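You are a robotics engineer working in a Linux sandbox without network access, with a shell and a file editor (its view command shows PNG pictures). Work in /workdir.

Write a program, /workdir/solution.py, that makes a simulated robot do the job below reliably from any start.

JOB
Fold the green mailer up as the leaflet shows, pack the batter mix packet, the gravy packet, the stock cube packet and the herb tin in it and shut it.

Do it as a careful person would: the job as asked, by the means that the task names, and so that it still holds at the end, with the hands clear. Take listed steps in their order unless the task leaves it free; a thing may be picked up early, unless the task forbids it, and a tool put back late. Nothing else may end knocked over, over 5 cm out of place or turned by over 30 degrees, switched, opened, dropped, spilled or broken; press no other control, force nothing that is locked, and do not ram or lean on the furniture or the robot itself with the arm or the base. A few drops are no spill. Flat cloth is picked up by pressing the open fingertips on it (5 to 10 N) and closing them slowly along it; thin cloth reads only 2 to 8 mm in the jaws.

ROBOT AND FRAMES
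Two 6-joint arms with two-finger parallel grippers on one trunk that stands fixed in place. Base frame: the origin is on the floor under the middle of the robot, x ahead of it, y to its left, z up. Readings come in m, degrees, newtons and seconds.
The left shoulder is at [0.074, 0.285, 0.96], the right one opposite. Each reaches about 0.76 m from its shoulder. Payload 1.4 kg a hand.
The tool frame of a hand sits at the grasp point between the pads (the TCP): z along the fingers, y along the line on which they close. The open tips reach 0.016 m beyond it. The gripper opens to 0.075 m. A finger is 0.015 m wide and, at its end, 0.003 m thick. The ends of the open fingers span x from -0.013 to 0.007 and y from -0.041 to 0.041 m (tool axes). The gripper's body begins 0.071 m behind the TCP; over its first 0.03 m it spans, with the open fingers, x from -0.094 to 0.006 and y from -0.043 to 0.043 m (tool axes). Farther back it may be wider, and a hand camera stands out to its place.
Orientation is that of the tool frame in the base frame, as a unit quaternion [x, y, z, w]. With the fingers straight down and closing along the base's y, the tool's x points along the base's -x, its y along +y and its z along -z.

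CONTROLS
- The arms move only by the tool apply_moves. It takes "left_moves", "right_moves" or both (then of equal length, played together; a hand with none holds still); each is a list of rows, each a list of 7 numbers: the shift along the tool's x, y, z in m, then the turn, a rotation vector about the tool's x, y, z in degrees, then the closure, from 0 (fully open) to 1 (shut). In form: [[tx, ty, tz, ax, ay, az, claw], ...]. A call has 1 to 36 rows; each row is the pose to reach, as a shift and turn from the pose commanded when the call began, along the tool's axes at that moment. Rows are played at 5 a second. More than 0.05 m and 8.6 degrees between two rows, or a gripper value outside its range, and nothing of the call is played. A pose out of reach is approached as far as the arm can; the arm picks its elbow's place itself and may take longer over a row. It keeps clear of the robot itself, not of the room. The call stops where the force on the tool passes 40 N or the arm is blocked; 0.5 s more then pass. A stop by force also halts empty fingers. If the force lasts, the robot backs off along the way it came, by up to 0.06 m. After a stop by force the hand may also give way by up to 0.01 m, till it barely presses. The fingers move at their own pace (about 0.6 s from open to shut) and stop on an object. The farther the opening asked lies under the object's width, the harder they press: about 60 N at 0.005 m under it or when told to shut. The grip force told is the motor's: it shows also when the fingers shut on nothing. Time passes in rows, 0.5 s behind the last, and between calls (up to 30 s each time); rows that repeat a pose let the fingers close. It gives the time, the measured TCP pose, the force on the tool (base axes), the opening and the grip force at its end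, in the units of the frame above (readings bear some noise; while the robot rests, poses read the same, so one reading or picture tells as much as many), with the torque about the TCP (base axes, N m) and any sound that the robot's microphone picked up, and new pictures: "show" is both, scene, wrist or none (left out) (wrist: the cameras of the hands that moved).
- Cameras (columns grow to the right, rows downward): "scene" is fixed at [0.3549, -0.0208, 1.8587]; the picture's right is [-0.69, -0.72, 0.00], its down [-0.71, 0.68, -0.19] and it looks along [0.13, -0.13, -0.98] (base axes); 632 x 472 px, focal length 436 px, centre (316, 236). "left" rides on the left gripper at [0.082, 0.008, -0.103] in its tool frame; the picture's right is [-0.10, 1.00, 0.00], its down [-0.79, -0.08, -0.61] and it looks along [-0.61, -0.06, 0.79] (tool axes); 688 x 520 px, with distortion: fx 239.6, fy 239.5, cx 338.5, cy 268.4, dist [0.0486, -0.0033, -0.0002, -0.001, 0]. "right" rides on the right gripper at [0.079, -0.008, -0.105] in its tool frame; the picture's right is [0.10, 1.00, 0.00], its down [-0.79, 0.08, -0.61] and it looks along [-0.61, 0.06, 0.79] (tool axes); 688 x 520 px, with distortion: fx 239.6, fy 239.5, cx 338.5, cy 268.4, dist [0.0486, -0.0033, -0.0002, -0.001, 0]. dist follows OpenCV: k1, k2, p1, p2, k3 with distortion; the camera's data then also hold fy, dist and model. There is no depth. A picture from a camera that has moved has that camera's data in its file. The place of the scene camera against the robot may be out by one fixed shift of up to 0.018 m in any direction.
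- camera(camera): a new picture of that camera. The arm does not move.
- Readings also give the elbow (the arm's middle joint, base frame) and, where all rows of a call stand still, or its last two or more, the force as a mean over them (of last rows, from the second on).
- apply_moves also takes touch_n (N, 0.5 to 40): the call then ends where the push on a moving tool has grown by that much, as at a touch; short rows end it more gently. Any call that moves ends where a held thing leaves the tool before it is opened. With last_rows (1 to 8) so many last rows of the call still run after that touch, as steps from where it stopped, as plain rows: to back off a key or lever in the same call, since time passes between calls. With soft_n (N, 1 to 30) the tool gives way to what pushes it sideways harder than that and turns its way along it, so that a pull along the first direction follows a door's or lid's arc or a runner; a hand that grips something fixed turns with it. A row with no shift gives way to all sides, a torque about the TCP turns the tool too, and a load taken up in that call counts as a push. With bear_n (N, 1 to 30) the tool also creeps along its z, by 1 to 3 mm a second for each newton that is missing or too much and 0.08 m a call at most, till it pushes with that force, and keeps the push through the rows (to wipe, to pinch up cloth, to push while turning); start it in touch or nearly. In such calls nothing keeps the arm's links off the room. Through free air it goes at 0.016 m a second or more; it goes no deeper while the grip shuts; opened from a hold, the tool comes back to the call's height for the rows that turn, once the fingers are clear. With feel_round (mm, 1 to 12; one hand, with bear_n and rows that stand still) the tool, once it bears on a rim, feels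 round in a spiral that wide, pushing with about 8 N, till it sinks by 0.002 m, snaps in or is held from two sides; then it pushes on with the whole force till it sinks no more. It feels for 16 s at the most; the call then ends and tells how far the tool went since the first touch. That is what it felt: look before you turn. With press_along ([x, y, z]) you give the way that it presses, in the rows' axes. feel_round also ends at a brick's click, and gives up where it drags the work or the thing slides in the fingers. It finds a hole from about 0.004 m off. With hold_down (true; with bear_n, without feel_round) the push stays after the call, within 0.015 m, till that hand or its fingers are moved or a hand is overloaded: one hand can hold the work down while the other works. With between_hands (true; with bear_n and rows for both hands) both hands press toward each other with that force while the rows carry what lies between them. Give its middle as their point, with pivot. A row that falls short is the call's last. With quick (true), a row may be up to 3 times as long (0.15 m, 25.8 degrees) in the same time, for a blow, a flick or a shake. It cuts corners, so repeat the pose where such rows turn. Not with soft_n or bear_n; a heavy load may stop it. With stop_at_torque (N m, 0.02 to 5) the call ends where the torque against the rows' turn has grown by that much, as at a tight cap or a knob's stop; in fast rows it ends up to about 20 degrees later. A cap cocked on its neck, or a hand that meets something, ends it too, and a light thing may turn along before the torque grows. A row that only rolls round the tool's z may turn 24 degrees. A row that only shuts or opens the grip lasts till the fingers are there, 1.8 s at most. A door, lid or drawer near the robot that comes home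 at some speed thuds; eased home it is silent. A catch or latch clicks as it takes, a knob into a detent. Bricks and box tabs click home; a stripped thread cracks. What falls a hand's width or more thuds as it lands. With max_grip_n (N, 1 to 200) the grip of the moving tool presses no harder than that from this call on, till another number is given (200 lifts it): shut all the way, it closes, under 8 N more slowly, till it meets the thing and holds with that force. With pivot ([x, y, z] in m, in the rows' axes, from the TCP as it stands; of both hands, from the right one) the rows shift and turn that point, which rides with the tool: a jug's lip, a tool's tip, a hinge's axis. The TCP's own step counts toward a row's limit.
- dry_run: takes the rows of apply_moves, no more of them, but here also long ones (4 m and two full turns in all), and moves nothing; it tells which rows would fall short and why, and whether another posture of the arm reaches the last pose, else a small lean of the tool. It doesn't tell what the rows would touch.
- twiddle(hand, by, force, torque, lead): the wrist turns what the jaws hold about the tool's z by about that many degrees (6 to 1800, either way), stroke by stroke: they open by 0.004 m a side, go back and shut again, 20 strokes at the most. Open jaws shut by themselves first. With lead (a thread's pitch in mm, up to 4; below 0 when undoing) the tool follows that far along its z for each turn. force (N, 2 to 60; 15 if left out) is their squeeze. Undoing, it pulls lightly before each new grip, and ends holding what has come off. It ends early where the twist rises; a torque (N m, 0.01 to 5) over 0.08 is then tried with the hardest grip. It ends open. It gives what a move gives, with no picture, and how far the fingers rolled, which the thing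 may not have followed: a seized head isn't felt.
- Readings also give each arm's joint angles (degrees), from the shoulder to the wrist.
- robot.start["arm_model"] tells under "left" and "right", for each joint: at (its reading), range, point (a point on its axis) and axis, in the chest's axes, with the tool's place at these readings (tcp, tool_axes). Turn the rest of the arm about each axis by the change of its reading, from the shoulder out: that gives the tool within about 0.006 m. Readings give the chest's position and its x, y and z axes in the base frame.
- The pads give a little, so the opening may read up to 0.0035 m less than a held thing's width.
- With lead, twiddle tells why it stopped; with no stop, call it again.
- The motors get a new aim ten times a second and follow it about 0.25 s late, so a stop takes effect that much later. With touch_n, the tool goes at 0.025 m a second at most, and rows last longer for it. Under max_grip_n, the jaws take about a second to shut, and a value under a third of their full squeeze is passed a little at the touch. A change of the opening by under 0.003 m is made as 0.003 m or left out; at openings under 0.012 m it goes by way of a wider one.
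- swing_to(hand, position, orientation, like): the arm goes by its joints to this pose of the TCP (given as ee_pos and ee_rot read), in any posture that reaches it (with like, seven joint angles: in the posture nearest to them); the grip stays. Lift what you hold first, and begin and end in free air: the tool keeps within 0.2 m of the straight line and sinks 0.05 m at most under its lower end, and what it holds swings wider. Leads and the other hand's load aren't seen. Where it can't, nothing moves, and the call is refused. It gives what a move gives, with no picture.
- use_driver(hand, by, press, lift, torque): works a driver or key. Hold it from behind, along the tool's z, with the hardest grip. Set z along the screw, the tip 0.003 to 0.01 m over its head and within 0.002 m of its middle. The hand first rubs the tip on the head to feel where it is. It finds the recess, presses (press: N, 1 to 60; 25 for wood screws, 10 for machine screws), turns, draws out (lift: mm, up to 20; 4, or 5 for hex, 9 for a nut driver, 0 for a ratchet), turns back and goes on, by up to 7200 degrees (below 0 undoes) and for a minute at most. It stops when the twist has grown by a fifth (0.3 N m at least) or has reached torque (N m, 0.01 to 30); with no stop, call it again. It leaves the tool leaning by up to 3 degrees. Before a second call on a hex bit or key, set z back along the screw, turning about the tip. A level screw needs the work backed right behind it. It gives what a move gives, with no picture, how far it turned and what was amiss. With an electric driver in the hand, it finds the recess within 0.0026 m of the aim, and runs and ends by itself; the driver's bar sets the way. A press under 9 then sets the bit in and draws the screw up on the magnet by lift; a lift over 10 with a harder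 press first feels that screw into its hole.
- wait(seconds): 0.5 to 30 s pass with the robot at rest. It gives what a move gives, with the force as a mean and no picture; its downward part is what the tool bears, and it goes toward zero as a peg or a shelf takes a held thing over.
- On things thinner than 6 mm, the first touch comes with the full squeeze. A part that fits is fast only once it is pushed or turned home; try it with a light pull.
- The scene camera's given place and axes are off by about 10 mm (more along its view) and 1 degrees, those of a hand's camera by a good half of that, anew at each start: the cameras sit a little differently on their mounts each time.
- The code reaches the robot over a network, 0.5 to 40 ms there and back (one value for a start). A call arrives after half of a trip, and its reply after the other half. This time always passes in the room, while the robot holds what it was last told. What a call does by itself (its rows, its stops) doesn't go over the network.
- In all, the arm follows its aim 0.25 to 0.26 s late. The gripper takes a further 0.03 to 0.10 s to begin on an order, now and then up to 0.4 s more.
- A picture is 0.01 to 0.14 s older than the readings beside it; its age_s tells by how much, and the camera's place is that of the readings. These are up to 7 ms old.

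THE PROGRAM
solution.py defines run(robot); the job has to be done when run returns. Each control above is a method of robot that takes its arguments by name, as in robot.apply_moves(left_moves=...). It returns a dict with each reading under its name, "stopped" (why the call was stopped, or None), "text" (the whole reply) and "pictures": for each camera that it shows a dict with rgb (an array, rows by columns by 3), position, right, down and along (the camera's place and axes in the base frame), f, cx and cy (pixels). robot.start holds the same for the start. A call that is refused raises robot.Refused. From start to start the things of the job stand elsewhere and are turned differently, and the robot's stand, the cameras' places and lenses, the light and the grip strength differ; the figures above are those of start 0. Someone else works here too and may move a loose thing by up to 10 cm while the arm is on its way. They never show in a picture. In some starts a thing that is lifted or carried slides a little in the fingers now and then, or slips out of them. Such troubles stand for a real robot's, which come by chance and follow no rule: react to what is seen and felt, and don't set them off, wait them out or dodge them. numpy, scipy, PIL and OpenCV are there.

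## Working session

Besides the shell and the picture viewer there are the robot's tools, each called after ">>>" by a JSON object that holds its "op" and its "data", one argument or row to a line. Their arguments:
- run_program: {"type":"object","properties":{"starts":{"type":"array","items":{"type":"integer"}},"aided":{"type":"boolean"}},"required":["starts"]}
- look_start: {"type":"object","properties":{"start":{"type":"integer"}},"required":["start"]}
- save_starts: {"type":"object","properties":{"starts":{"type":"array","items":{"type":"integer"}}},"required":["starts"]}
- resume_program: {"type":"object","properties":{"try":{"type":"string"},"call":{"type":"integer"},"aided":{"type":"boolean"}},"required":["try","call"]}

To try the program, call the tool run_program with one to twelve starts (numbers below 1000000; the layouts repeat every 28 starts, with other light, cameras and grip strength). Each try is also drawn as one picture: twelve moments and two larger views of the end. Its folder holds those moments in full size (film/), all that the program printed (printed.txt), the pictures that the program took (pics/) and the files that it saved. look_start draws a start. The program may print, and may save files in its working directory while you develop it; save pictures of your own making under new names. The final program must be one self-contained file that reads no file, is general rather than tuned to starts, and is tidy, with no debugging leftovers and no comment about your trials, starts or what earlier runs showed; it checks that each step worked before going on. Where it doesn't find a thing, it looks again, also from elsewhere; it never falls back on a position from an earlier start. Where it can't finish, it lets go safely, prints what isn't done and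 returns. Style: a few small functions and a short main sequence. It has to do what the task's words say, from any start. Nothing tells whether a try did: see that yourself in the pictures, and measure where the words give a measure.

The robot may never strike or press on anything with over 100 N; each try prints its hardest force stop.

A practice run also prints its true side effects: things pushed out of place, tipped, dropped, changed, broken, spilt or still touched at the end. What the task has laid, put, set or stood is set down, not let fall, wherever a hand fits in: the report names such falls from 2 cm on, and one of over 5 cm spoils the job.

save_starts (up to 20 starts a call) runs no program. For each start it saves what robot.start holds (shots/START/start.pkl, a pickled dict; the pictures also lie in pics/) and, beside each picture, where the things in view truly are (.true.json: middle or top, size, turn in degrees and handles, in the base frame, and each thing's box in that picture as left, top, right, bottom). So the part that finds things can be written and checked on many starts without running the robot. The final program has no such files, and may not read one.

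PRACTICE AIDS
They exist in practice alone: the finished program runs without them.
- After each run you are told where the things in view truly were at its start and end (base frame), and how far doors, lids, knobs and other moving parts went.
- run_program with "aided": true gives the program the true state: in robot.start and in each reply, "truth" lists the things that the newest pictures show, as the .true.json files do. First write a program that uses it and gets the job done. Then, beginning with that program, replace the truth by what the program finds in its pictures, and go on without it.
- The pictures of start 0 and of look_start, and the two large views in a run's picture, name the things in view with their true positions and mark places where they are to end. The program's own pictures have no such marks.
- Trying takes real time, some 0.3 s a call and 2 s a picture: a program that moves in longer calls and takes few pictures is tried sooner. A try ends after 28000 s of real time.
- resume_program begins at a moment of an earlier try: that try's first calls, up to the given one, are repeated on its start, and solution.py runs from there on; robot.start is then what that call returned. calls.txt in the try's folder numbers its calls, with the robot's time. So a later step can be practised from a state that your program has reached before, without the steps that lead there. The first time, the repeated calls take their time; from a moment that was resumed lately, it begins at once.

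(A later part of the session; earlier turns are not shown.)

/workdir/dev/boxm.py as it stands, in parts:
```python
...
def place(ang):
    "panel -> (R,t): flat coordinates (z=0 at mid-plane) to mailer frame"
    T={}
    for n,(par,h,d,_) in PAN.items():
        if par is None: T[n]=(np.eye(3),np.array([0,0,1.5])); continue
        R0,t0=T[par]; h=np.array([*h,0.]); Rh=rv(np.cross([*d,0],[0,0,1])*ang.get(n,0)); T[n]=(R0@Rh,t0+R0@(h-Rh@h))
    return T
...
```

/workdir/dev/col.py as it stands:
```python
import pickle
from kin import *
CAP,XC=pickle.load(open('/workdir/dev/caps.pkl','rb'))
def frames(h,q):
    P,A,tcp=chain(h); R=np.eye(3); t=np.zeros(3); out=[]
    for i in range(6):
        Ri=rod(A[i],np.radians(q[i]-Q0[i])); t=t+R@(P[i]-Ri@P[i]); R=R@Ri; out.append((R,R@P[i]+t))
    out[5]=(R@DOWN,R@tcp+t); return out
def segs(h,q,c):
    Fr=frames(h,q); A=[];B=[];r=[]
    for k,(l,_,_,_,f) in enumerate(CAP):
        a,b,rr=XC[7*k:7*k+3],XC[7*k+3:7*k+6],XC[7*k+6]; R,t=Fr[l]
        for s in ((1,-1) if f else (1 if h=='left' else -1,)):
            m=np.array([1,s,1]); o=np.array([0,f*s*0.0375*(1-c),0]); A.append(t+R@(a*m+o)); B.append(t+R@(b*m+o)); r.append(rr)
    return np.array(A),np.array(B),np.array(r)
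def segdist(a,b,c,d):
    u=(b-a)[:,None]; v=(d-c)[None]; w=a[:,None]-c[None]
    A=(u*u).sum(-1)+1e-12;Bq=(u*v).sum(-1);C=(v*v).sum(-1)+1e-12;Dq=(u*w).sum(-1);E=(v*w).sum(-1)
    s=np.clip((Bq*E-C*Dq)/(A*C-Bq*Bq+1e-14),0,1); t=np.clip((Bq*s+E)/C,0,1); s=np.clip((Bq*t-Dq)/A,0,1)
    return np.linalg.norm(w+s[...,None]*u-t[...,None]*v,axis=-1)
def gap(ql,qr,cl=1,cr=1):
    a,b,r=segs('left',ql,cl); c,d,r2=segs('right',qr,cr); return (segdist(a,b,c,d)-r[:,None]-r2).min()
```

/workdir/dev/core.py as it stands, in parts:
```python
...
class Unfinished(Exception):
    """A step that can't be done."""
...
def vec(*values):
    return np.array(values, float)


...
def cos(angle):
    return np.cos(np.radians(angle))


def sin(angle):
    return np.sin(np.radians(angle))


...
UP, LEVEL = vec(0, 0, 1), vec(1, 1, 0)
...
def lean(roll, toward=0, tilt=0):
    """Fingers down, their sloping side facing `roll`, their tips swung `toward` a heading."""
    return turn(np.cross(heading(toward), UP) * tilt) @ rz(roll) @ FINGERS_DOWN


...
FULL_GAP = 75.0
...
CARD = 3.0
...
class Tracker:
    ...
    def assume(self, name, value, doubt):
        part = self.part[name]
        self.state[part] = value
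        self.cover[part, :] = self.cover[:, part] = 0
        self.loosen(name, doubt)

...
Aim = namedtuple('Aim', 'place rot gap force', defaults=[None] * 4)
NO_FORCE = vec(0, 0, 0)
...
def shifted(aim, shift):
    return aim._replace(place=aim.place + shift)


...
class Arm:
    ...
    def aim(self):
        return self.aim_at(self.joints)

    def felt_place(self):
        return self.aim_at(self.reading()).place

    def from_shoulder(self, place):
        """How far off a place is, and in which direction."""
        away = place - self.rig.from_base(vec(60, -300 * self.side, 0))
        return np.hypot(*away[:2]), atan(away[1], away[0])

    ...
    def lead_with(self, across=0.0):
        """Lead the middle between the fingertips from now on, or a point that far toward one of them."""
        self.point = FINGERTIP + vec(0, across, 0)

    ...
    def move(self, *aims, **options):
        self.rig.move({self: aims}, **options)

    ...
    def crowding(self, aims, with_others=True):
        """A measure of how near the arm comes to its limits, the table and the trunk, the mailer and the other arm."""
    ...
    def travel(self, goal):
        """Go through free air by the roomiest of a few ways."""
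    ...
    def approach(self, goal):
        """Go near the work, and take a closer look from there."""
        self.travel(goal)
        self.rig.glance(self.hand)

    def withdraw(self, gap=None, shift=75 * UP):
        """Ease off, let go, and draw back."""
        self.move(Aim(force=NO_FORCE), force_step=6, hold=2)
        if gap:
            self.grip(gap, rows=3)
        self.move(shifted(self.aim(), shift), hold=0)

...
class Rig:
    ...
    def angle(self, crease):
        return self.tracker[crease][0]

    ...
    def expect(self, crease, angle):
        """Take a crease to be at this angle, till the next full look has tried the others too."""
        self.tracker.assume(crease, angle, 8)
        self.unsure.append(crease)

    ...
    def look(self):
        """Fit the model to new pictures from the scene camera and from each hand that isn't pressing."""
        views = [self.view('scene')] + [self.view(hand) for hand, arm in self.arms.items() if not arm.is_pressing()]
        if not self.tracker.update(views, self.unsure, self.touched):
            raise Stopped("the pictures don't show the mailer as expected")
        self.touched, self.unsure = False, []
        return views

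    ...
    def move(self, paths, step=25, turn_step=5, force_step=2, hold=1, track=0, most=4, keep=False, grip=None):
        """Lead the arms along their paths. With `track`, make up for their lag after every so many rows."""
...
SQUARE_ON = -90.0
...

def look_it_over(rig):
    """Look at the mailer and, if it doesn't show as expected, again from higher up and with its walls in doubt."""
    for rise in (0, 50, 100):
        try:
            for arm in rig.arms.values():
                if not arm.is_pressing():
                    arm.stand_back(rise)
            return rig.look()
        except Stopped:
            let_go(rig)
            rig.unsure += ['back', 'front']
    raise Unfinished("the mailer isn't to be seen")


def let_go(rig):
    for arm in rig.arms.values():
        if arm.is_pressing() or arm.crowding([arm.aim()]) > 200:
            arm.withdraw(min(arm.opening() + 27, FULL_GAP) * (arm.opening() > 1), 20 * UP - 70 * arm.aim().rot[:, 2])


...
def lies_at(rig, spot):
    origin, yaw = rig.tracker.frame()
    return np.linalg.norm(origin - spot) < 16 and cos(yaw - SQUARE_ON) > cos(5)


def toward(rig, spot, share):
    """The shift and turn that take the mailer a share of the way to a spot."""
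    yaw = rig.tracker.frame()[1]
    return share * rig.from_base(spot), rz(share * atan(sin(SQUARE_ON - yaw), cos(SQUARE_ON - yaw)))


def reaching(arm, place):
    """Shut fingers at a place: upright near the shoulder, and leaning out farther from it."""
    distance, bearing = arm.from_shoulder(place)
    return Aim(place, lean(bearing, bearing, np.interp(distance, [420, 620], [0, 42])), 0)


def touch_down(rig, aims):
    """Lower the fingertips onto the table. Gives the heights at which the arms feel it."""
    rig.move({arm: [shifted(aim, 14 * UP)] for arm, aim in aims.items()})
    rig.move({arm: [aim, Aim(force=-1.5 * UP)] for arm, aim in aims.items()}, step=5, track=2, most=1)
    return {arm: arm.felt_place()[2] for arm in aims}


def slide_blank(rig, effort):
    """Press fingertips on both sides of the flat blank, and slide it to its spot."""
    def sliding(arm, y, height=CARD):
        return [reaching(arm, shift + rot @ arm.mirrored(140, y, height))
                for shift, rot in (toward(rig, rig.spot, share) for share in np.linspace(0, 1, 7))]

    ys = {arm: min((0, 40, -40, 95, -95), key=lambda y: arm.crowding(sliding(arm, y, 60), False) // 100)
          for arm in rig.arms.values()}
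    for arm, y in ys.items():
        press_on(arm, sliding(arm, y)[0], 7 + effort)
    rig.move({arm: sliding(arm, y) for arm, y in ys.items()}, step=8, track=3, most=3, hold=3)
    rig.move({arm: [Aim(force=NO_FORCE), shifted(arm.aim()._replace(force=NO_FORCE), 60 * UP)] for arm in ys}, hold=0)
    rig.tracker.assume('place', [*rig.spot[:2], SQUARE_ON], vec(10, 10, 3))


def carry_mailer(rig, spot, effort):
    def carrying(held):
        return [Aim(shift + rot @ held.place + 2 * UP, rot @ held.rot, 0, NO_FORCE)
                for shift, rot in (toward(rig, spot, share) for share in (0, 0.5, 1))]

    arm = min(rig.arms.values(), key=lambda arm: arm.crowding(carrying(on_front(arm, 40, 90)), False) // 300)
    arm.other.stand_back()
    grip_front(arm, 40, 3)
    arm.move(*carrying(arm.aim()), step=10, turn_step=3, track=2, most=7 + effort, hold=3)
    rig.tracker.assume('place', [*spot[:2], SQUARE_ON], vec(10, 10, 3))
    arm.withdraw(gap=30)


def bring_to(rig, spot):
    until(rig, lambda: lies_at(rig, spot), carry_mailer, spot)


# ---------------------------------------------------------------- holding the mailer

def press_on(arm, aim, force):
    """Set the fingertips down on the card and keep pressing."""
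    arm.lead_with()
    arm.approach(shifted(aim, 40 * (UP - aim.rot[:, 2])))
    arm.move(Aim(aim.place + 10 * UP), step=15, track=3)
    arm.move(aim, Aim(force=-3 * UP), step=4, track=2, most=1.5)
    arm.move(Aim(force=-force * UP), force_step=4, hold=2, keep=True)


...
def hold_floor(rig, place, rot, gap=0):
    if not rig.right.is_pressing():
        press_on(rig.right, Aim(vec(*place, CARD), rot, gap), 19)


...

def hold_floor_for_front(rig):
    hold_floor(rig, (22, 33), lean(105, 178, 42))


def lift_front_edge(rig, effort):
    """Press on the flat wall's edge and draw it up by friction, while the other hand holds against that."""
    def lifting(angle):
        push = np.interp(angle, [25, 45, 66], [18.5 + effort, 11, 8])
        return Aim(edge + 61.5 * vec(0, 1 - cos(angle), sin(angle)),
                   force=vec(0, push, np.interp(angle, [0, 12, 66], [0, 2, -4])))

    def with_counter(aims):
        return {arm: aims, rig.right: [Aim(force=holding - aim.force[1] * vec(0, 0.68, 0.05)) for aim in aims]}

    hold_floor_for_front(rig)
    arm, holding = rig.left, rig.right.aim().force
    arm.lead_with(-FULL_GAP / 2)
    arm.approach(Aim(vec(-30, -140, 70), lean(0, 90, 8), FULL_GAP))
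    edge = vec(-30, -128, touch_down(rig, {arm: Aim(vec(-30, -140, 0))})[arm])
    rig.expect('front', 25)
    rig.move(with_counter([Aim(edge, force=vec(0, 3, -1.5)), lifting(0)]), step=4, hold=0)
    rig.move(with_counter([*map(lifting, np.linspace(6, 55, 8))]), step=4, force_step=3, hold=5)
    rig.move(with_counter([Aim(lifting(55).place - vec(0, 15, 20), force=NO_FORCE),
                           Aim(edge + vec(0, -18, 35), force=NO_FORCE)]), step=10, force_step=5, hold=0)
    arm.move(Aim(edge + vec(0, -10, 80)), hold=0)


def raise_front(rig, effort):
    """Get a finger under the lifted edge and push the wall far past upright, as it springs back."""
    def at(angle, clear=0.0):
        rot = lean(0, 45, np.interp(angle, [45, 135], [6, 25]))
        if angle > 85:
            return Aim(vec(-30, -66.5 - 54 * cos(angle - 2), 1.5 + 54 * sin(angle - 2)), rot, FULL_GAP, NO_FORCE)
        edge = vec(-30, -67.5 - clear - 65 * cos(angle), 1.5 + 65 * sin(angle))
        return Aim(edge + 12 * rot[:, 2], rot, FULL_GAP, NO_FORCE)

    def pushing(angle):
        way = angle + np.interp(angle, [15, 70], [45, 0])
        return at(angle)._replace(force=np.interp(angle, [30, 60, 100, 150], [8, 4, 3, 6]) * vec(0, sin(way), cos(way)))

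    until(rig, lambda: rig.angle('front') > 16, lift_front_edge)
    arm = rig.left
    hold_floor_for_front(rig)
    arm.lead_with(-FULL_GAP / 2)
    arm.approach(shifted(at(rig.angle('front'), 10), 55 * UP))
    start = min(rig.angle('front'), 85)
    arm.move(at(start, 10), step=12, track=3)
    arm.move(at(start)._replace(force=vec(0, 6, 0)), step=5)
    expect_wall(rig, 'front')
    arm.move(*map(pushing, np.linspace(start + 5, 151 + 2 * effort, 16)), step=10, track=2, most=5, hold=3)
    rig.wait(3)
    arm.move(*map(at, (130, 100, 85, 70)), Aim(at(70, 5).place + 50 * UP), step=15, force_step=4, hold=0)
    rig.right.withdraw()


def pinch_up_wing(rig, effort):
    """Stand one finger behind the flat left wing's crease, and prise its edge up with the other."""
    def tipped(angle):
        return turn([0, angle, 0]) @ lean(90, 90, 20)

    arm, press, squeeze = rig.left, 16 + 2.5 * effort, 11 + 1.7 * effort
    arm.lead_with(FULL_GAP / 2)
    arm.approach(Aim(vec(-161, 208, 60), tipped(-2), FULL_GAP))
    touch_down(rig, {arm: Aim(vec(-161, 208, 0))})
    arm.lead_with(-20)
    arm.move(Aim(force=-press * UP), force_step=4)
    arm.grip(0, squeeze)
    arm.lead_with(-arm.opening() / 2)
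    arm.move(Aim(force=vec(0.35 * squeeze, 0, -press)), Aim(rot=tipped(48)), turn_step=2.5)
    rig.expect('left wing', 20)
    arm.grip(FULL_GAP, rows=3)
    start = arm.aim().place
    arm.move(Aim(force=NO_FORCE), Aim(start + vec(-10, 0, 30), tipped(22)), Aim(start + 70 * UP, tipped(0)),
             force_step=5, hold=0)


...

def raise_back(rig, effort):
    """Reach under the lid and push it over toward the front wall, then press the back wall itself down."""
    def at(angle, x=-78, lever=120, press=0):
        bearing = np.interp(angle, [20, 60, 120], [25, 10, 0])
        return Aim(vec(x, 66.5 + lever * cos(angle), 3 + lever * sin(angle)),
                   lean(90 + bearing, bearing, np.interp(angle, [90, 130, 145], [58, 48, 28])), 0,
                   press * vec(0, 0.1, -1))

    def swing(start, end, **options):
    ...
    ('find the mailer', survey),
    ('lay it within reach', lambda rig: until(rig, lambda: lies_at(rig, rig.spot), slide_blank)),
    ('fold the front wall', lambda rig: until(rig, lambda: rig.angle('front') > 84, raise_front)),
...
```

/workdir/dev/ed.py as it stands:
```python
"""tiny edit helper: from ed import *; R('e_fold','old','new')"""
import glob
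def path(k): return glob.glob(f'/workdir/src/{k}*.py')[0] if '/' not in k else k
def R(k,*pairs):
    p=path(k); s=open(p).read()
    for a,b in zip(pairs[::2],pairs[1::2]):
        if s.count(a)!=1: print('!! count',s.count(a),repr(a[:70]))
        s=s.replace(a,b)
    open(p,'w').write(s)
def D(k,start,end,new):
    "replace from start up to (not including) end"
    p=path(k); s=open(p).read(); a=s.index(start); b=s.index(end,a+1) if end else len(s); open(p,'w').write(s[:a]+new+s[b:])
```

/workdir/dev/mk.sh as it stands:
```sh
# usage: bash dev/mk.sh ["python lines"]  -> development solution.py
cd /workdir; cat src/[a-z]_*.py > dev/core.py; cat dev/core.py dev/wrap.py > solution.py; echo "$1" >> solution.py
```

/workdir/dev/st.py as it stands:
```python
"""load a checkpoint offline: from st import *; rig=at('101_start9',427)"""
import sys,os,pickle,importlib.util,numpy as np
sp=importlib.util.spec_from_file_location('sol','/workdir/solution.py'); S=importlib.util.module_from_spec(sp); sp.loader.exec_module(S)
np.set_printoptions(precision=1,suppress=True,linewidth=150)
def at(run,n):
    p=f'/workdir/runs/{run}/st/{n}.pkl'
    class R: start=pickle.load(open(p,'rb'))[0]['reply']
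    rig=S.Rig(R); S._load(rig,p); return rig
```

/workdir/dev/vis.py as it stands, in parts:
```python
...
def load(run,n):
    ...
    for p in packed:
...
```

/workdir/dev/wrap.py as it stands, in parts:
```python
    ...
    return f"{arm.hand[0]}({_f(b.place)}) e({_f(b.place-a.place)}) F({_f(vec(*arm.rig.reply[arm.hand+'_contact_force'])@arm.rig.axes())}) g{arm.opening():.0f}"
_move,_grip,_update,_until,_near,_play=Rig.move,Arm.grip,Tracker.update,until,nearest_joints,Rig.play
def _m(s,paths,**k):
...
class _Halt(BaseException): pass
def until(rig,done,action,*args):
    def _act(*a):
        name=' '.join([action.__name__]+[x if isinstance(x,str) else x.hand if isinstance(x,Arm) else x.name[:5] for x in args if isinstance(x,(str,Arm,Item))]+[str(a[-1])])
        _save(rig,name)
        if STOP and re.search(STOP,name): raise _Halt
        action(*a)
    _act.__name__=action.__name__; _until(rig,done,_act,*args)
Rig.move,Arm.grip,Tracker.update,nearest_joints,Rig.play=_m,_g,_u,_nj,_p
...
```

```bash
cd /workdir/dev; python3 - <<'E'
from ed import *
D('e','def until','def look_it_over','''def repeat(rig, done, action, *arguments, tries=3):
    """Do something, with more effort each time, till new pictures show that it is done. Tells whether they do.

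    A hand that the action leaves pressing goes on holding the mailer.
    """
    for effort in range(tries):
        if done():
            return True
        try:
            action(rig, *arguments, effort)
        except Stopped as stop:
            print(f'Stopped in {action.__name__}: {stop}')
            let_go(rig)
        look_it_over(rig)
    return done()


def until(rig, done, action, *arguments):
    """Repeat something that the job can't go on without."""
    if not repeat(rig, done, action, *arguments, tries=5):
        raise Unfinished(action.__name__.replace('_', ' ') + " didn't work")


''')
D('e','def touch_down','def carry_mailer','''def touch_down(rig, aims):
    """Lower the fingertips onto the table. Gives the heights at which the arms feel it, allowing for their give."""
    rig.move({arm: [shifted(aim, 16 * UP)] for arm, aim in aims.items()}, step=18, track=3, hold=3)
    rig.move({arm: [aim, Aim(force=-6 * UP)] for arm, aim in aims.items()}, step=5, force_step=3, hold=2, keep=True)
    return {arm: 1.4 * arm.felt_place()[2] + 1 for arm in aims}


NOTCHES = vec(((-171, 69), (171, -69)), ((-171, -69), (171, 69)), ((-100, 261), (171, -69)), ((-171, -69), (100, 261)))


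def slide_blank(rig, effort):
    """Catch the flat blank between two fingertips in opposite notches, and slide it to its spot."""
    def at(arm, notch, clear, height, share=0):
        shift, rot = toward(rig, rig.spot, share)
        return reaching(arm, shift + rot @ vec(*notch + clear * np.sign(notch), height))

    def lead(clear, share, pushes, **options):
        rig.move({arm: [at(arm, notch, clear, table[arm], share)._replace(force=pushes[arm] - 2.5 * UP)]
                  for arm, notch in notches.items()}, **options)

    notches = min((dict(zip(rig.arms.values(), pair)) for pair in NOTCHES), key=lambda notches: sum(
        arm.crowding([at(arm, notch, 15, 50, share) for share in (0, 0.5, 1)], False) for arm, notch in notches.items()))
    for arm, notch in notches.items():
        arm.travel(at(arm, notch, 14, 80))
    rig.look()
    table = touch_down(rig, {arm: at(arm, notch, 14, 0) for arm, notch in notches.items()})
    pushes = {arm: -1.5 * np.sign([*notch, 0]) for arm, notch in notches.items()}
    lead(0, 0, pushes, step=5)
    way = max(np.linalg.norm(at(arm, notch, 0, 0, 1).place[:2] - notch) for arm, notch in notches.items())
    for share in np.minimum(np.arange(20, way + 70, 20) / way, 1):
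        lead(0, share, pushes, step=7, hold=0)
        for arm in notches:
            pushes[arm] = np.clip(0.9 * pushes[arm] + 0.2 * (arm.aim().place - arm.felt_place()) * LEVEL, -6, 6)
    rig.move({arm: [at(arm, notch, 4, 12, 1)._replace(force=NO_FORCE), at(arm, notch, 10, 60, 1)]
              for arm, notch in notches.items()}, step=16, force_step=1.5, hold=0)
    rig.tracker.assume('place', [*rig.spot[:2], SQUARE_ON], vec(10, 10, 3))


''')
R('e','''    until(rig, lambda: lies_at(rig, spot), carry_mailer, spot)''','''    repeat(rig, lambda: lies_at(rig, spot), carry_mailer, spot)''',
'''def press_on(arm, aim, force):
    """Set the fingertips down on the card and keep pressing."""
    arm.lead_with()
    arm.approach(shifted(aim, 40 * (UP - aim.rot[:, 2])))
    arm.move(Aim(aim.place + 10 * UP), step=15, track=3)
    arm.move(aim, Aim(force=-3 * UP), step=4, track=2, most=1.5)
    arm.move(Aim(force=-force * UP), force_step=4, hold=2, keep=True)
''','''def bear_down(arm, aim, force):
    """Lower the fingertips onto the card and keep pressing."""
    arm.move(Aim(aim.place + 10 * UP), step=15, track=3)
    arm.move(aim, Aim(force=-3 * UP), step=4, track=2, most=1.5)
    arm.move(Aim(force=-force * UP), force_step=4, hold=2, keep=True)


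def press_on(arm, aim, force):
    arm.lead_with()
    arm.approach(shifted(aim, 40 * (UP - aim.rot[:, 2])))
    bear_down(arm, aim, force)
''')
D('e','def hold_floor_for_front','def raise_front','''def lift_front_edge(rig, effort):
    """Rock the blank onto its raised lid, prop the front edge up with a finger, and press the floor down again."""
    def at(angle, force):
        edge = vec(-30, -66.5 - 65 * cos(angle), 65 * sin(angle))
        rot = lean(0, 90, np.interp(angle, [25, 70], [30, 10]))
        return Aim(edge + np.interp(angle, [25, 70], [27, 14]) * rot[:, 2], rot, FULL_GAP, vec(0, force, 0))

    until(rig, lambda: rig.angle('back') > 16, lift_lid)
    let_go(rig)
    arm, on_floor = rig.left, Aim(vec(45, -10, CARD), lean(90, 180, 42), 0)
    arm.lead_with(-FULL_GAP / 2)
    arm.approach(Aim(vec(-30, -140, 100), lean(0, 90, 15), FULL_GAP))
    press_on(rig.right, Aim(vec(80, 115, CARD), lean(60, 135, 42), 0), 3)
    arm.move(Aim(vec(-30, -120, 55), at(25, 0).rot), at(25, 0), step=12, track=3)
    rig.right.withdraw()
    rig.right.move(shifted(on_floor, 70 * UP))
    rig.expect('front', 35)
    bear_down(rig.right, on_floor, 19)
    arm.move(*(at(angle, 5) for angle in np.linspace(25, 72 + 4 * effort, 5)), step=8, track=3, hold=3)
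    arm.move(at(45, 0), Aim(at(45, 0).place + vec(0, -20, 60)), step=15, hold=0)
    rig.right.withdraw()


''')
R('e','''    hold_floor_for_front(rig)
    arm.lead_with(-FULL_GAP / 2)
    arm.approach(shifted(at(rig''','''    hold_floor(rig, (22, 33), lean(105, 178, 42))
    arm.lead_with(-FULL_GAP / 2)
    arm.approach(shifted(at(rig''')
# the lid comes first now
s=open(path('e')).read()
a=s.index('def lift_front_edge'); b=s.index('def pinch_up_wing'); c=s.index('def raise_back')
s=s[:a]+s[b:c]+s[a:b]+s[c:]; open(path('e'),'w').write(s)
R('g',"until(rig, lambda: lies_at(rig, rig.spot), slide_blank)","repeat(rig, lambda: lies_at(rig, rig.spot), slide_blank, tries=5)")
R('/workdir/dev/wrap.py',"Tracker.update,until,nearest","Tracker.update,repeat,nearest","def until(rig,done,action,*args):","def repeat(rig,done,action,*args,**k):","_until(rig,done,_act,*args)","return _until(rig,done,_act,*args,**k)")
E
cd ..; bash dev/mk.sh "STOP=r'raise_back|slide_blank 3|lift_front_edge 2'; VERBOSE=('bear_down','lift_front_edge')"; cd dev;  python3 - <<'E'
from st import *
rig=at('123_start109',15); V=S.vec
import json,glob
for s in range(28):
    t=json.load(open(f'/workdir/shots/{s}/pics/000_scene.true.json')); t=t if isinstance(t,list) else t['things']; m={x['name']:x for x in t}['green mailer']
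    rig.tracker.assume('place',[m['centre'][0]*1000,m['centre'][1]*1000,m['yaw']],V(1,1,1)); rig.spot=S.BEST_SPOT
    def a(arm,notch,share):
        shift,rot=S.toward(rig,rig.spot,share); return S.reaching(arm,shift+rot@V(*notch+15*np.sign(notch),50))
    c=[[round(arm.crowding([a(arm,n,sh) for sh in (0,.5,1)],False)) for arm,n in zip(rig.arms.values(),p)] for p in S.NOTCHES]
    k=np.argmin(np.sum(c,axis=1)); print(s,k,c[k],end=' | ')
E
```

```text
0 0 [6, 6] | 1 0 [7, 6] | 2 1 [6, 7] | 3 0 [6, 6] | 4 2 [10, 6] | 5 1 [6, 7] | 6 1 [6, 7] | 7 1 [7, 7] | 8 0 [6, 191] | 9 0 [6, 6] | 10 0 [6, 6] | 11 0 [6, 742] | 12 1 [6, 9] | 13 0 [6, 7] | 14 1 [6, 7] | 15 0 [6, 6] | 16 1 [6, 380] | 17 0 [6, 67] | 18 0 [6, 6] | 19 2 [10, 6] | 20 0 [6, 132] | 21 0 [6, 6] | 22 2 [10, 9] | 23 1 [7, 7] | 24 0 [6, 6] | 25 0 [6, 7] | 26 0 [6, 6] | 27 0 [6, 6] | 
```

```bash
cd /workdir/dev; python3 - <<'E'
from ed import *
R('e','''    """Shut fingers at a place: upright near the shoulder, and leaning out farther from it."""
    distance, bearing = arm.from_shoulder(place)
    return Aim(place, lean(bearing, bearing, np.interp(distance, [420, 620], [0, 42])), 0)''',
'''    """Shut fingers at a place: their camera turned off the trunk near the shoulder, and leaning out farther from it."""
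    distance, bearing = arm.from_shoulder(place)
    roll = bearing + arm.side * np.interp(distance, [380, 480], [35, 0])
    return Aim(place, lean(roll, bearing, np.interp(distance, [420, 620], [0, 42])), 0)''')
E
cd ..; bash dev/mk.sh "STOP=r'raise_back|slide_blank 3|lift_front_edge 2'; VERBOSE=('bear_down','lift_front_edge')"; cd dev;  python3 - <<'E'
from st import *
rig=at('123_start109',15); V=S.vec
import json,glob
for s in range(28):
    t=json.load(open(f'/workdir/shots/{s}/pics/000_scene.true.json')); t=t if isinstance(t,list) else t['things']; m={x['name']:x for x in t}['green mailer']
    rig.tracker.assume('place',[m['centre'][0]*1000,m['centre'][1]*1000,m['yaw']],V(1,1,1)); rig.spot=S.BEST_SPOT
    def a(arm,notch,share):
        shift,rot=S.toward(rig,rig.spot,share); return S.reaching(arm,shift+rot@V(*notch+15*np.sign(notch),50))
    c=[[round(arm.crowding([a(arm,n,sh) for sh in (0,.5,1)],False)) for arm,n in zip(rig.arms.values(),p)] for p in S.NOTCHES]
    k=np.argmin(np.sum(c,axis=1))
    if sum(c[k])>30: print(s,k,c[k],end=' | ')
E
```

```text
11 1 [1148, 7] | 16 3 [6, 407] | 20 0 [6, 58] | 
```

>>> {"op": "run_program", "data": {
  "starts": [101,88,74,35],
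  "aided": true
}}

```text
start 101: the program ran to its end; ended at 251 s after 169 calls; force stops 0; side effects: none; picture: runs/125_start101/film.png
truly, at the start (base frame, m): green mailer middle [0.301, 0.131, 0.741], turned -76.0 degrees; batter mix packet middle [0.6, -0.206, 0.755], turned -87.0 degrees; green mailer inside top [0.304, 0.132, 0.743], turned -76.0 degrees; gravy packet middle [0.526, -0.206, 0.754], turned -92.0 degrees; stock cube packet middle [0.452, -0.206, 0.753], turned -88.0 degrees; herb tin middle [0.378, -0.206, 0.754], turned -93.0 degrees; green mailer right front ear middle [0.238, -0.023, 0.741], turned to -0.0 degrees (shut 90.0, open 0.0); green mailer right outer wall middle [0.335, -0.005, 0.741], turned to 0.0 degrees (shut 90.0, open 0.0); green mailer front wall middle [0.205, 0.107, 0.741], turned to 0.0 degrees (shut 90.0, open 0.0); green mailer right wall top middle [0.343, -0.04, 0.741], turned to 0.0 degrees (shut 90.0, open 0.0); green mailer right inner wall middle [0.352, -0.075, 0.741], turned to 0.0 degrees (shut 90.0, open 0.0); small steel tray middle [0.492, -0.206, 0.746], turned -90.0 degrees; green mailer right back ear middle [0.428, 0.024, 0.741], turned to 0.0 degrees (shut 90.0, open 0.0); green mailer back wall middle [0.397, 0.155, 0.741], turned to -0.0 degrees (shut 90.0, open 0.0); green mailer left front ear middle [0.173, 0.239, 0.741], turned to -0.0 degrees (shut 90.0, open 0.0); green mailer left outer wall middle [0.266, 0.268, 0.741], turned to 0.0 degrees (shut 90.0, open 0.0)
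truly, at the end (base frame, m): green mailer middle [0.367, 0.204, 0.767], turned -91.0 degrees; batter mix packet middle [0.6, -0.206, 0.755], turned -87.0 degrees; green mailer inside top [0.372, 0.204, 0.767], turned -91.0 degrees; gravy packet middle [0.526, -0.206, 0.754], turned -92.0 degrees; stock cube packet middle [0.452, -0.206, 0.753], turned -88.0 degrees; green mailer left front ear middle [0.305, 0.336, 0.827], turned to -30.6 degrees (shut 90.0, open 0.0); green mailer right front ear middle [0.302, 0.074, 0.827], turned to -28.8 degrees (shut 90.0, open 0.0); green mailer right inner wall middle [0.364, -0.008, 0.767], turned to -0.0 degrees (shut 90.0, open 0.0); green mailer right wall top middle [0.364, 0.027, 0.767], turned to 0.0 degrees (shut 90.0, open 0.0); green mailer left wall top middle [0.371, 0.381, 0.767], turned to 0.0 degrees (shut 90.0, open 0.0); green mailer left outer wall middle [0.37, 0.345, 0.767], turned to 0.0 degrees (shut 90.0, open 0.0); green mailer left inner wall middle [0.371, 0.416, 0.767], turned to 0.0 degrees (shut 90.0, open 0.0); green mailer right outer wall middle [0.365, 0.063, 0.767], turned to 0.0 degrees (shut 90.0, open 0.0); green mailer front wall middle [0.318, 0.205, 0.823], turned to 88.8 degrees (shut 90.0, open 0.0); green mailer left back ear middle [0.463, 0.337, 0.742], turned to 0.0 degrees (shut 90.0, open 0.0); green mailer right back ear middle [0.458, 0.067, 0.742], turned to 0.0 degrees (shut 90.0, open 0.0)
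truly, parts that move: green mailer right front ear turns from 90 (shut) to 0 (open) degrees: -0 at the start, -56.2 to -0 on the way, -28.8 at the end; green mailer right outer wall turns from 90 (shut) to 0 (open) degrees: 0 at the start, 0 to 0.4 on the way, 0 at the end; green mailer front wall turns from 90 (shut) to 0 (open) degrees: 0 at the start, 0 to 155.5 on the way, 88.8 at the end; green mailer right wall top turns from 90 (shut) to 0 (open) degrees: 0 at the start, 0 to 0.1 on the way, 0 at the end; green mailer right inner wall turns from 90 (shut) to 0 (open) degrees: 0 at the start, 0 to 0 on the way, -0 at the end; green mailer right back ear turns from 90 (shut) to 0 (open) degrees: 0 at the start, 0 to 0 on the way, 0 at the end; green mailer back wall turns from 90 (shut) to 0 (open) degrees: -0 at the start, -0 to 63.2 on the way, 22.4 at the end; green mailer left front ear turns from 90 (shut) to 0 (open) degrees: -0 at the start, -59.8 to -0 on the way, -30.6 at the end
Stopped in lift_front_edge: out of reach, approached as far as the arm can: row 1 (row 1: the arm would meet the other arm; short by 0.021 m and 8.0 degrees)
== #165 raise_back 0 t=250 real=346

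start 88: the program ran to its end; ended at 291 s after 197 calls; force stops 0; side effects: none; picture: runs/125_start88/film.png
truly, at the start (base frame, m): green mailer middle [0.298, 0.075, 0.741], turned -42.0 degrees; batter mix packet middle [0.422, -0.267, 0.755], turned 45.0 degrees; green mailer inside top [0.3, 0.078, 0.743], turned -42.0 degrees; gravy packet middle [0.471, -0.322, 0.754], turned 40.0 degrees; stock cube packet middle [0.52, -0.377, 0.753], turned 44.0 degrees; herb tin middle [0.57, -0.432, 0.754], turned 39.0 degrees; green mailer front wall middle [0.232, 0.002, 0.741], turned to 0.0 degrees (shut 90.0, open 0.0); green mailer right front ear middle [0.332, -0.087, 0.741], turned to -0.0 degrees (shut 90.0, open 0.0); green mailer right outer wall middle [0.402, -0.019, 0.741], turned to 0.0 degrees (shut 90.0, open 0.0); green mailer back wall middle [0.364, 0.149, 0.741], turned to -0.0 degrees (shut 90.0, open 0.0); green mailer left front ear middle [0.132, 0.093, 0.741], turned to -0.0 degrees (shut 90.0, open 0.0); green mailer left outer wall middle [0.193, 0.17, 0.741], turned to 0.0 degrees (shut 90.0, open 0.0); green mailer right wall top middle [0.429, -0.043, 0.741], turned to 0.0 degrees (shut 90.0, open 0.0); green mailer right back ear middle [0.463, 0.058, 0.741], turned to 0.0 degrees (shut 90.0, open 0.0); green mailer left wall top middle [0.166, 0.194, 0.741], turned to 0.0 degrees (shut 90.0, open 0.0); green mailer left back ear middle [0.263, 0.238, 0.741], turned to 0.0 degrees (shut 90.0, open 0.0)
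truly, at the end (base frame, m): green mailer middle [0.4, 0.179, 0.767], turned -92.0 degrees; green mailer inside top [0.404, 0.179, 0.767], turned -92.0 degrees; gravy packet middle [0.471, -0.322, 0.754], turned 40.0 degrees; stock cube packet middle [0.52, -0.377, 0.753], turned 44.0 degrees; green mailer right front ear middle [0.336, 0.047, 0.825], turned to -14.2 degrees (shut 90.0, open 0.0); green mailer left front ear middle [0.346, 0.315, 0.825], turned to -14.2 degrees (shut 90.0, open 0.0); green mailer right inner wall middle [0.392, -0.033, 0.768], turned to 0.0 degrees (shut 90.0, open 0.0); green mailer right wall top middle [0.393, 0.002, 0.767], turned to 0.1 degrees (shut 90.0, open 0.0); green mailer left wall top middle [0.406, 0.356, 0.767], turned to -0.0 degrees (shut 90.0, open 0.0); green mailer right outer wall middle [0.395, 0.038, 0.767], turned to 0.0 degrees (shut 90.0, open 0.0); green mailer left outer wall middle [0.405, 0.32, 0.767], turned to 0.0 degrees (shut 90.0, open 0.0); green mailer left inner wall middle [0.408, 0.391, 0.767], turned to 0.0 degrees (shut 90.0, open 0.0); green mailer front wall middle [0.348, 0.181, 0.824], turned to 85.1 degrees (shut 90.0, open 0.0); green mailer left back ear middle [0.497, 0.31, 0.742], turned to 0.1 degrees (shut 90.0, open 0.0); green mailer right back ear middle [0.487, 0.041, 0.742], turned to 0.0 degrees (shut 90.0, open 0.0); green mailer back wall middle [0.494, 0.176, 0.742], turned to 22.6 degrees (shut 90.0, open 0.0)
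truly, parts that move: green mailer front wall turns from 90 (shut) to 0 (open) degrees: 0 at the start, 0 to 148.6 on the way, 85.1 at the end; green mailer right front ear turns from 90 (shut) to 0 (open) degrees: -0 at the start, -34.1 to 0.1 on the way, -14.2 at the end; green mailer right outer wall turns from 90 (shut) to 0 (open) degrees: 0 at the start, 0 to 0.5 on the way, 0 at the end; green mailer back wall turns from 90 (shut) to 0 (open) degrees: -0 at the start, -0 to 62.7 on the way, 22.6 at the end; green mailer left front ear turns from 90 (shut) to 0 (open) degrees: -0 at the start, -34.1 to -0 on the way, -14.2 at the end; green mailer left outer wall turns from 90 (shut) to 0 (open) degrees: 0 at the start, 0 to 0.1 on the way, 0 at the end; green mailer right wall top turns from 90 (shut) to 0 (open) degrees: 0 at the start, 0 to 0.1 on the way, 0.1 at the end; green mailer right back ear turns from 90 (shut) to 0 (open) degrees: 0 at the start, 0 to 0 on the way, 0 at the end
Stopped in lift_front_edge: out of reach, approached as far as the arm can: row 1 (row 1: the arm would meet the other arm; short by 0.008 m and 5.0 degrees)
== #197 raise_back 0 t=291 real=406

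start 74: the program ran to its end; ended at 247 s after 167 calls; force stops 0; side effects: none; picture: runs/125_start74/film.png
truly, at the start (base frame, m): green mailer middle [0.372, 0.208, 0.741], turned -85.0 degrees; batter mix packet middle [0.574, -0.131, 0.755], turned -86.0 degrees; green mailer inside top [0.376, 0.209, 0.743], turned -85.0 degrees; gravy packet middle [0.5, -0.132, 0.754], turned -91.0 degrees; stock cube packet middle [0.426, -0.133, 0.753], turned -87.0 degrees; herb tin middle [0.352, -0.134, 0.754], turned -92.0 degrees; green mailer front wall middle [0.274, 0.199, 0.741], turned to 0.0 degrees (shut 90.0, open 0.0); green mailer right front ear middle [0.287, 0.065, 0.741], turned to -0.0 degrees (shut 90.0, open 0.0); green mailer right outer wall middle [0.385, 0.068, 0.741], turned to 0.0 degrees (shut 90.0, open 0.0); green mailer left front ear middle [0.263, 0.334, 0.741], turned to -0.0 degrees (shut 90.0, open 0.0); green mailer right wall top middle [0.388, 0.032, 0.741], turned to 0.0 degrees (shut 90.0, open 0.0); green mailer back wall middle [0.471, 0.217, 0.741], turned to -0.0 degrees (shut 90.0, open 0.0); green mailer left outer wall middle [0.36, 0.349, 0.741], turned to 0.0 degrees (shut 90.0, open 0.0); green mailer right inner wall middle [0.391, -0.003, 0.741], turned to 0.0 degrees (shut 90.0, open 0.0); green mailer right back ear middle [0.482, 0.083, 0.741], turned to 0.0 degrees (shut 90.0, open 0.0); green mailer left wall top middle [0.356, 0.384, 0.741], turned to 0.0 degrees (shut 90.0, open 0.0)
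truly, at the end (base frame, m): green mailer middle [0.38, 0.219, 0.748], turned -91.0 degrees; batter mix packet middle [0.574, -0.131, 0.755], turned -86.0 degrees; green mailer inside top [0.384, 0.219, 0.749], turned -91.0 degrees; gravy packet middle [0.5, -0.132, 0.754], turned -91.0 degrees; green mailer right front ear middle [0.305, 0.086, 0.786], turned to -16.1 degrees (shut 90.0, open 0.0); green mailer left front ear middle [0.308, 0.354, 0.786], turned to -16.1 degrees (shut 90.0, open 0.0); green mailer right inner wall middle [0.378, 0.007, 0.748], turned to -0.0 degrees (shut 90.0, open 0.0); green mailer right wall top middle [0.378, 0.042, 0.748], turned to -0.0 degrees (shut 90.0, open 0.0); green mailer left wall top middle [0.382, 0.396, 0.748], turned to 0.0 degrees (shut 90.0, open 0.0); green mailer right outer wall middle [0.378, 0.078, 0.748], turned to 0.0 degrees (shut 90.0, open 0.0); green mailer left inner wall middle [0.383, 0.431, 0.748], turned to -0.0 degrees (shut 90.0, open 0.0); green mailer left outer wall middle [0.382, 0.36, 0.748], turned to 0.0 degrees (shut 90.0, open 0.0); green mailer left back ear middle [0.479, 0.353, 0.743], turned to 0.0 degrees (shut 90.0, open 0.0); green mailer right back ear middle [0.476, 0.083, 0.743], turned to 0.0 degrees (shut 90.0, open 0.0); green mailer front wall middle [0.315, 0.22, 0.787], turned to 85.6 degrees (shut 90.0, open 0.0); small steel tray middle [0.466, -0.132, 0.746], turned -89.0 degrees
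truly, parts that move: green mailer front wall turns from 90 (shut) to 0 (open) degrees: 0 at the start, 0 to 150 on the way, 85.6 at the end; green mailer right front ear turns from 90 (shut) to 0 (open) degrees: -0 at the start, -39.5 to -0 on the way, -16.1 at the end; green mailer right outer wall turns from 90 (shut) to 0 (open) degrees: 0 at the start, 0 to 1.3 on the way, 0 at the end; green mailer left front ear turns from 90 (shut) to 0 (open) degrees: -0 at the start, -39.5 to -0 on the way, -16.1 at the end; green mailer right wall top turns from 90 (shut) to 0 (open) degrees: 0 at the start, 0 to 0 on the way, -0 at the end; green mailer back wall turns from 90 (shut) to 0 (open) degrees: -0 at the start, -0 to 62.5 on the way, 7.6 at the end; green mailer left outer wall turns from 90 (shut) to 0 (open) degrees: 0 at the start, 0 to 0 on the way, 0 at the end; green mailer right inner wall turns from 90 (shut) to 0 (open) degrees: 0 at the start, 0 to 0 on the way, -0 at the end
Stopped in lift_front_edge: out of reach, approached as far as the arm can: row 1 (row 1: the arm would meet the other arm; short by 0.003 m and 3.0 degrees)
== #163 raise_back 0 t=247 real=341

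start 35: the program ran to its end; ended at 292 s after 195 calls; force stops 0; side effects: none; picture: runs/125_start35/film.png
truly, at the start (base frame, m): green mailer middle [0.45, 0.272, 0.741], turned -142.0 degrees; batter mix packet middle [0.659, -0.172, 0.755], turned -89.0 degrees; green mailer inside top [0.453, 0.269, 0.743], turned -142.0 degrees; gravy packet middle [0.585, -0.169, 0.754], turned -94.0 degrees; stock cube packet middle [0.511, -0.167, 0.753], turned -90.0 degrees; herb tin middle [0.437, -0.164, 0.754], turned -95.0 degrees; green mailer right inner wall middle [0.283, 0.142, 0.741], turned to 0.0 degrees (shut 90.0, open 0.0); green mailer right wall top middle [0.311, 0.163, 0.741], turned to 0.0 degrees (shut 90.0, open 0.0); green mailer right outer wall middle [0.339, 0.185, 0.741], turned to 0.0 degrees (shut 90.0, open 0.0); green mailer right front ear middle [0.284, 0.266, 0.741], turned to -0.0 degrees (shut 90.0, open 0.0); green mailer right back ear middle [0.404, 0.112, 0.741], turned to 0.0 degrees (shut 90.0, open 0.0); pot stand frame middle [0.555, -0.565, 0.749], turned -90.0 degrees; green mailer right lid wing middle [0.477, 0.042, 0.741], turned to 0.0 degrees (shut 90.0, open 0.0); green mailer front wall middle [0.39, 0.35, 0.741], turned to 0.0 degrees (shut 90.0, open 0.0); green mailer back wall middle [0.512, 0.194, 0.741], turned to -0.0 degrees (shut 90.0, open 0.0); dark slat middle [0.655, -0.535, 0.749], turned -88.0 degrees
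truly, at the end (base frame, m): green mailer middle [0.388, 0.186, 0.742], turned -94.0 degrees; batter mix packet middle [0.659, -0.172, 0.755], turned -89.0 degrees; green mailer inside top [0.392, 0.185, 0.743], turned -94.0 degrees; gravy packet middle [0.585, -0.169, 0.754], turned -94.0 degrees; stock cube packet middle [0.511, -0.167, 0.753], turned -90.0 degrees; herb tin middle [0.437, -0.164, 0.754], turned -95.0 degrees; green mailer right front ear middle [0.297, 0.06, 0.772], turned to -27.5 degrees (shut 90.0, open 0.0); green mailer right inner wall middle [0.373, -0.026, 0.742], turned to 0.0 degrees (shut 90.0, open 0.0); green mailer left front ear middle [0.316, 0.322, 0.772], turned to -28.2 degrees (shut 90.0, open 0.0); green mailer right wall top middle [0.375, 0.009, 0.742], turned to 0.0 degrees (shut 90.0, open 0.0); green mailer left wall top middle [0.4, 0.362, 0.742], turned to 0.0 degrees (shut 90.0, open 0.0); green mailer right outer wall middle [0.378, 0.045, 0.742], turned to -0.0 degrees (shut 90.0, open 0.0); green mailer left outer wall middle [0.398, 0.326, 0.742], turned to -0.0 degrees (shut 90.0, open 0.0); green mailer left inner wall middle [0.403, 0.397, 0.742], turned to -0.0 degrees (shut 90.0, open 0.0); green mailer left back ear middle [0.492, 0.313, 0.754], turned to 0.1 degrees (shut 90.0, open 0.0); green mailer right back ear middle [0.473, 0.044, 0.754], turned to 0.0 degrees (shut 90.0, open 0.0)
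truly, parts that move: green mailer right inner wall turns from 90 (shut) to 0 (open) degrees: 0 at the start, 0 to 0 on the way, 0 at the end; green mailer right wall top turns from 90 (shut) to 0 (open) degrees: 0 at the start, 0 to 0 on the way, 0 at the end; green mailer right outer wall turns from 90 (shut) to 0 (open) degrees: 0 at the start, 0 to 0.3 on the way, -0 at the end; green mailer right front ear turns from 90 (shut) to 0 (open) degrees: -0 at the start, -54.9 to -0 on the way, -27.5 at the end; green mailer right back ear turns from 90 (shut) to 0 (open) degrees: 0 at the start, 0 to 0 on the way, 0 at the end; green mailer right lid wing turns from 90 (shut) to 0 (open) degrees: 0 at the start, 0 to 0 on the way, 0 at the end; green mailer front wall turns from 90 (shut) to 0 (open) degrees: 0 at the start, 0 to 154.5 on the way, 88.3 at the end; green mailer back wall turns from 90 (shut) to 0 (open) degrees: -0 at the start, -0 to 63.8 on the way, 22.7 at the end
Stopped in lift_front_edge: out of reach, approached as far as the arm can: row 1 (row 1: the arm would meet the other arm; short by 0.009 m and 4.0 degrees)
== #195 raise_back 0 t=292 real=412
```

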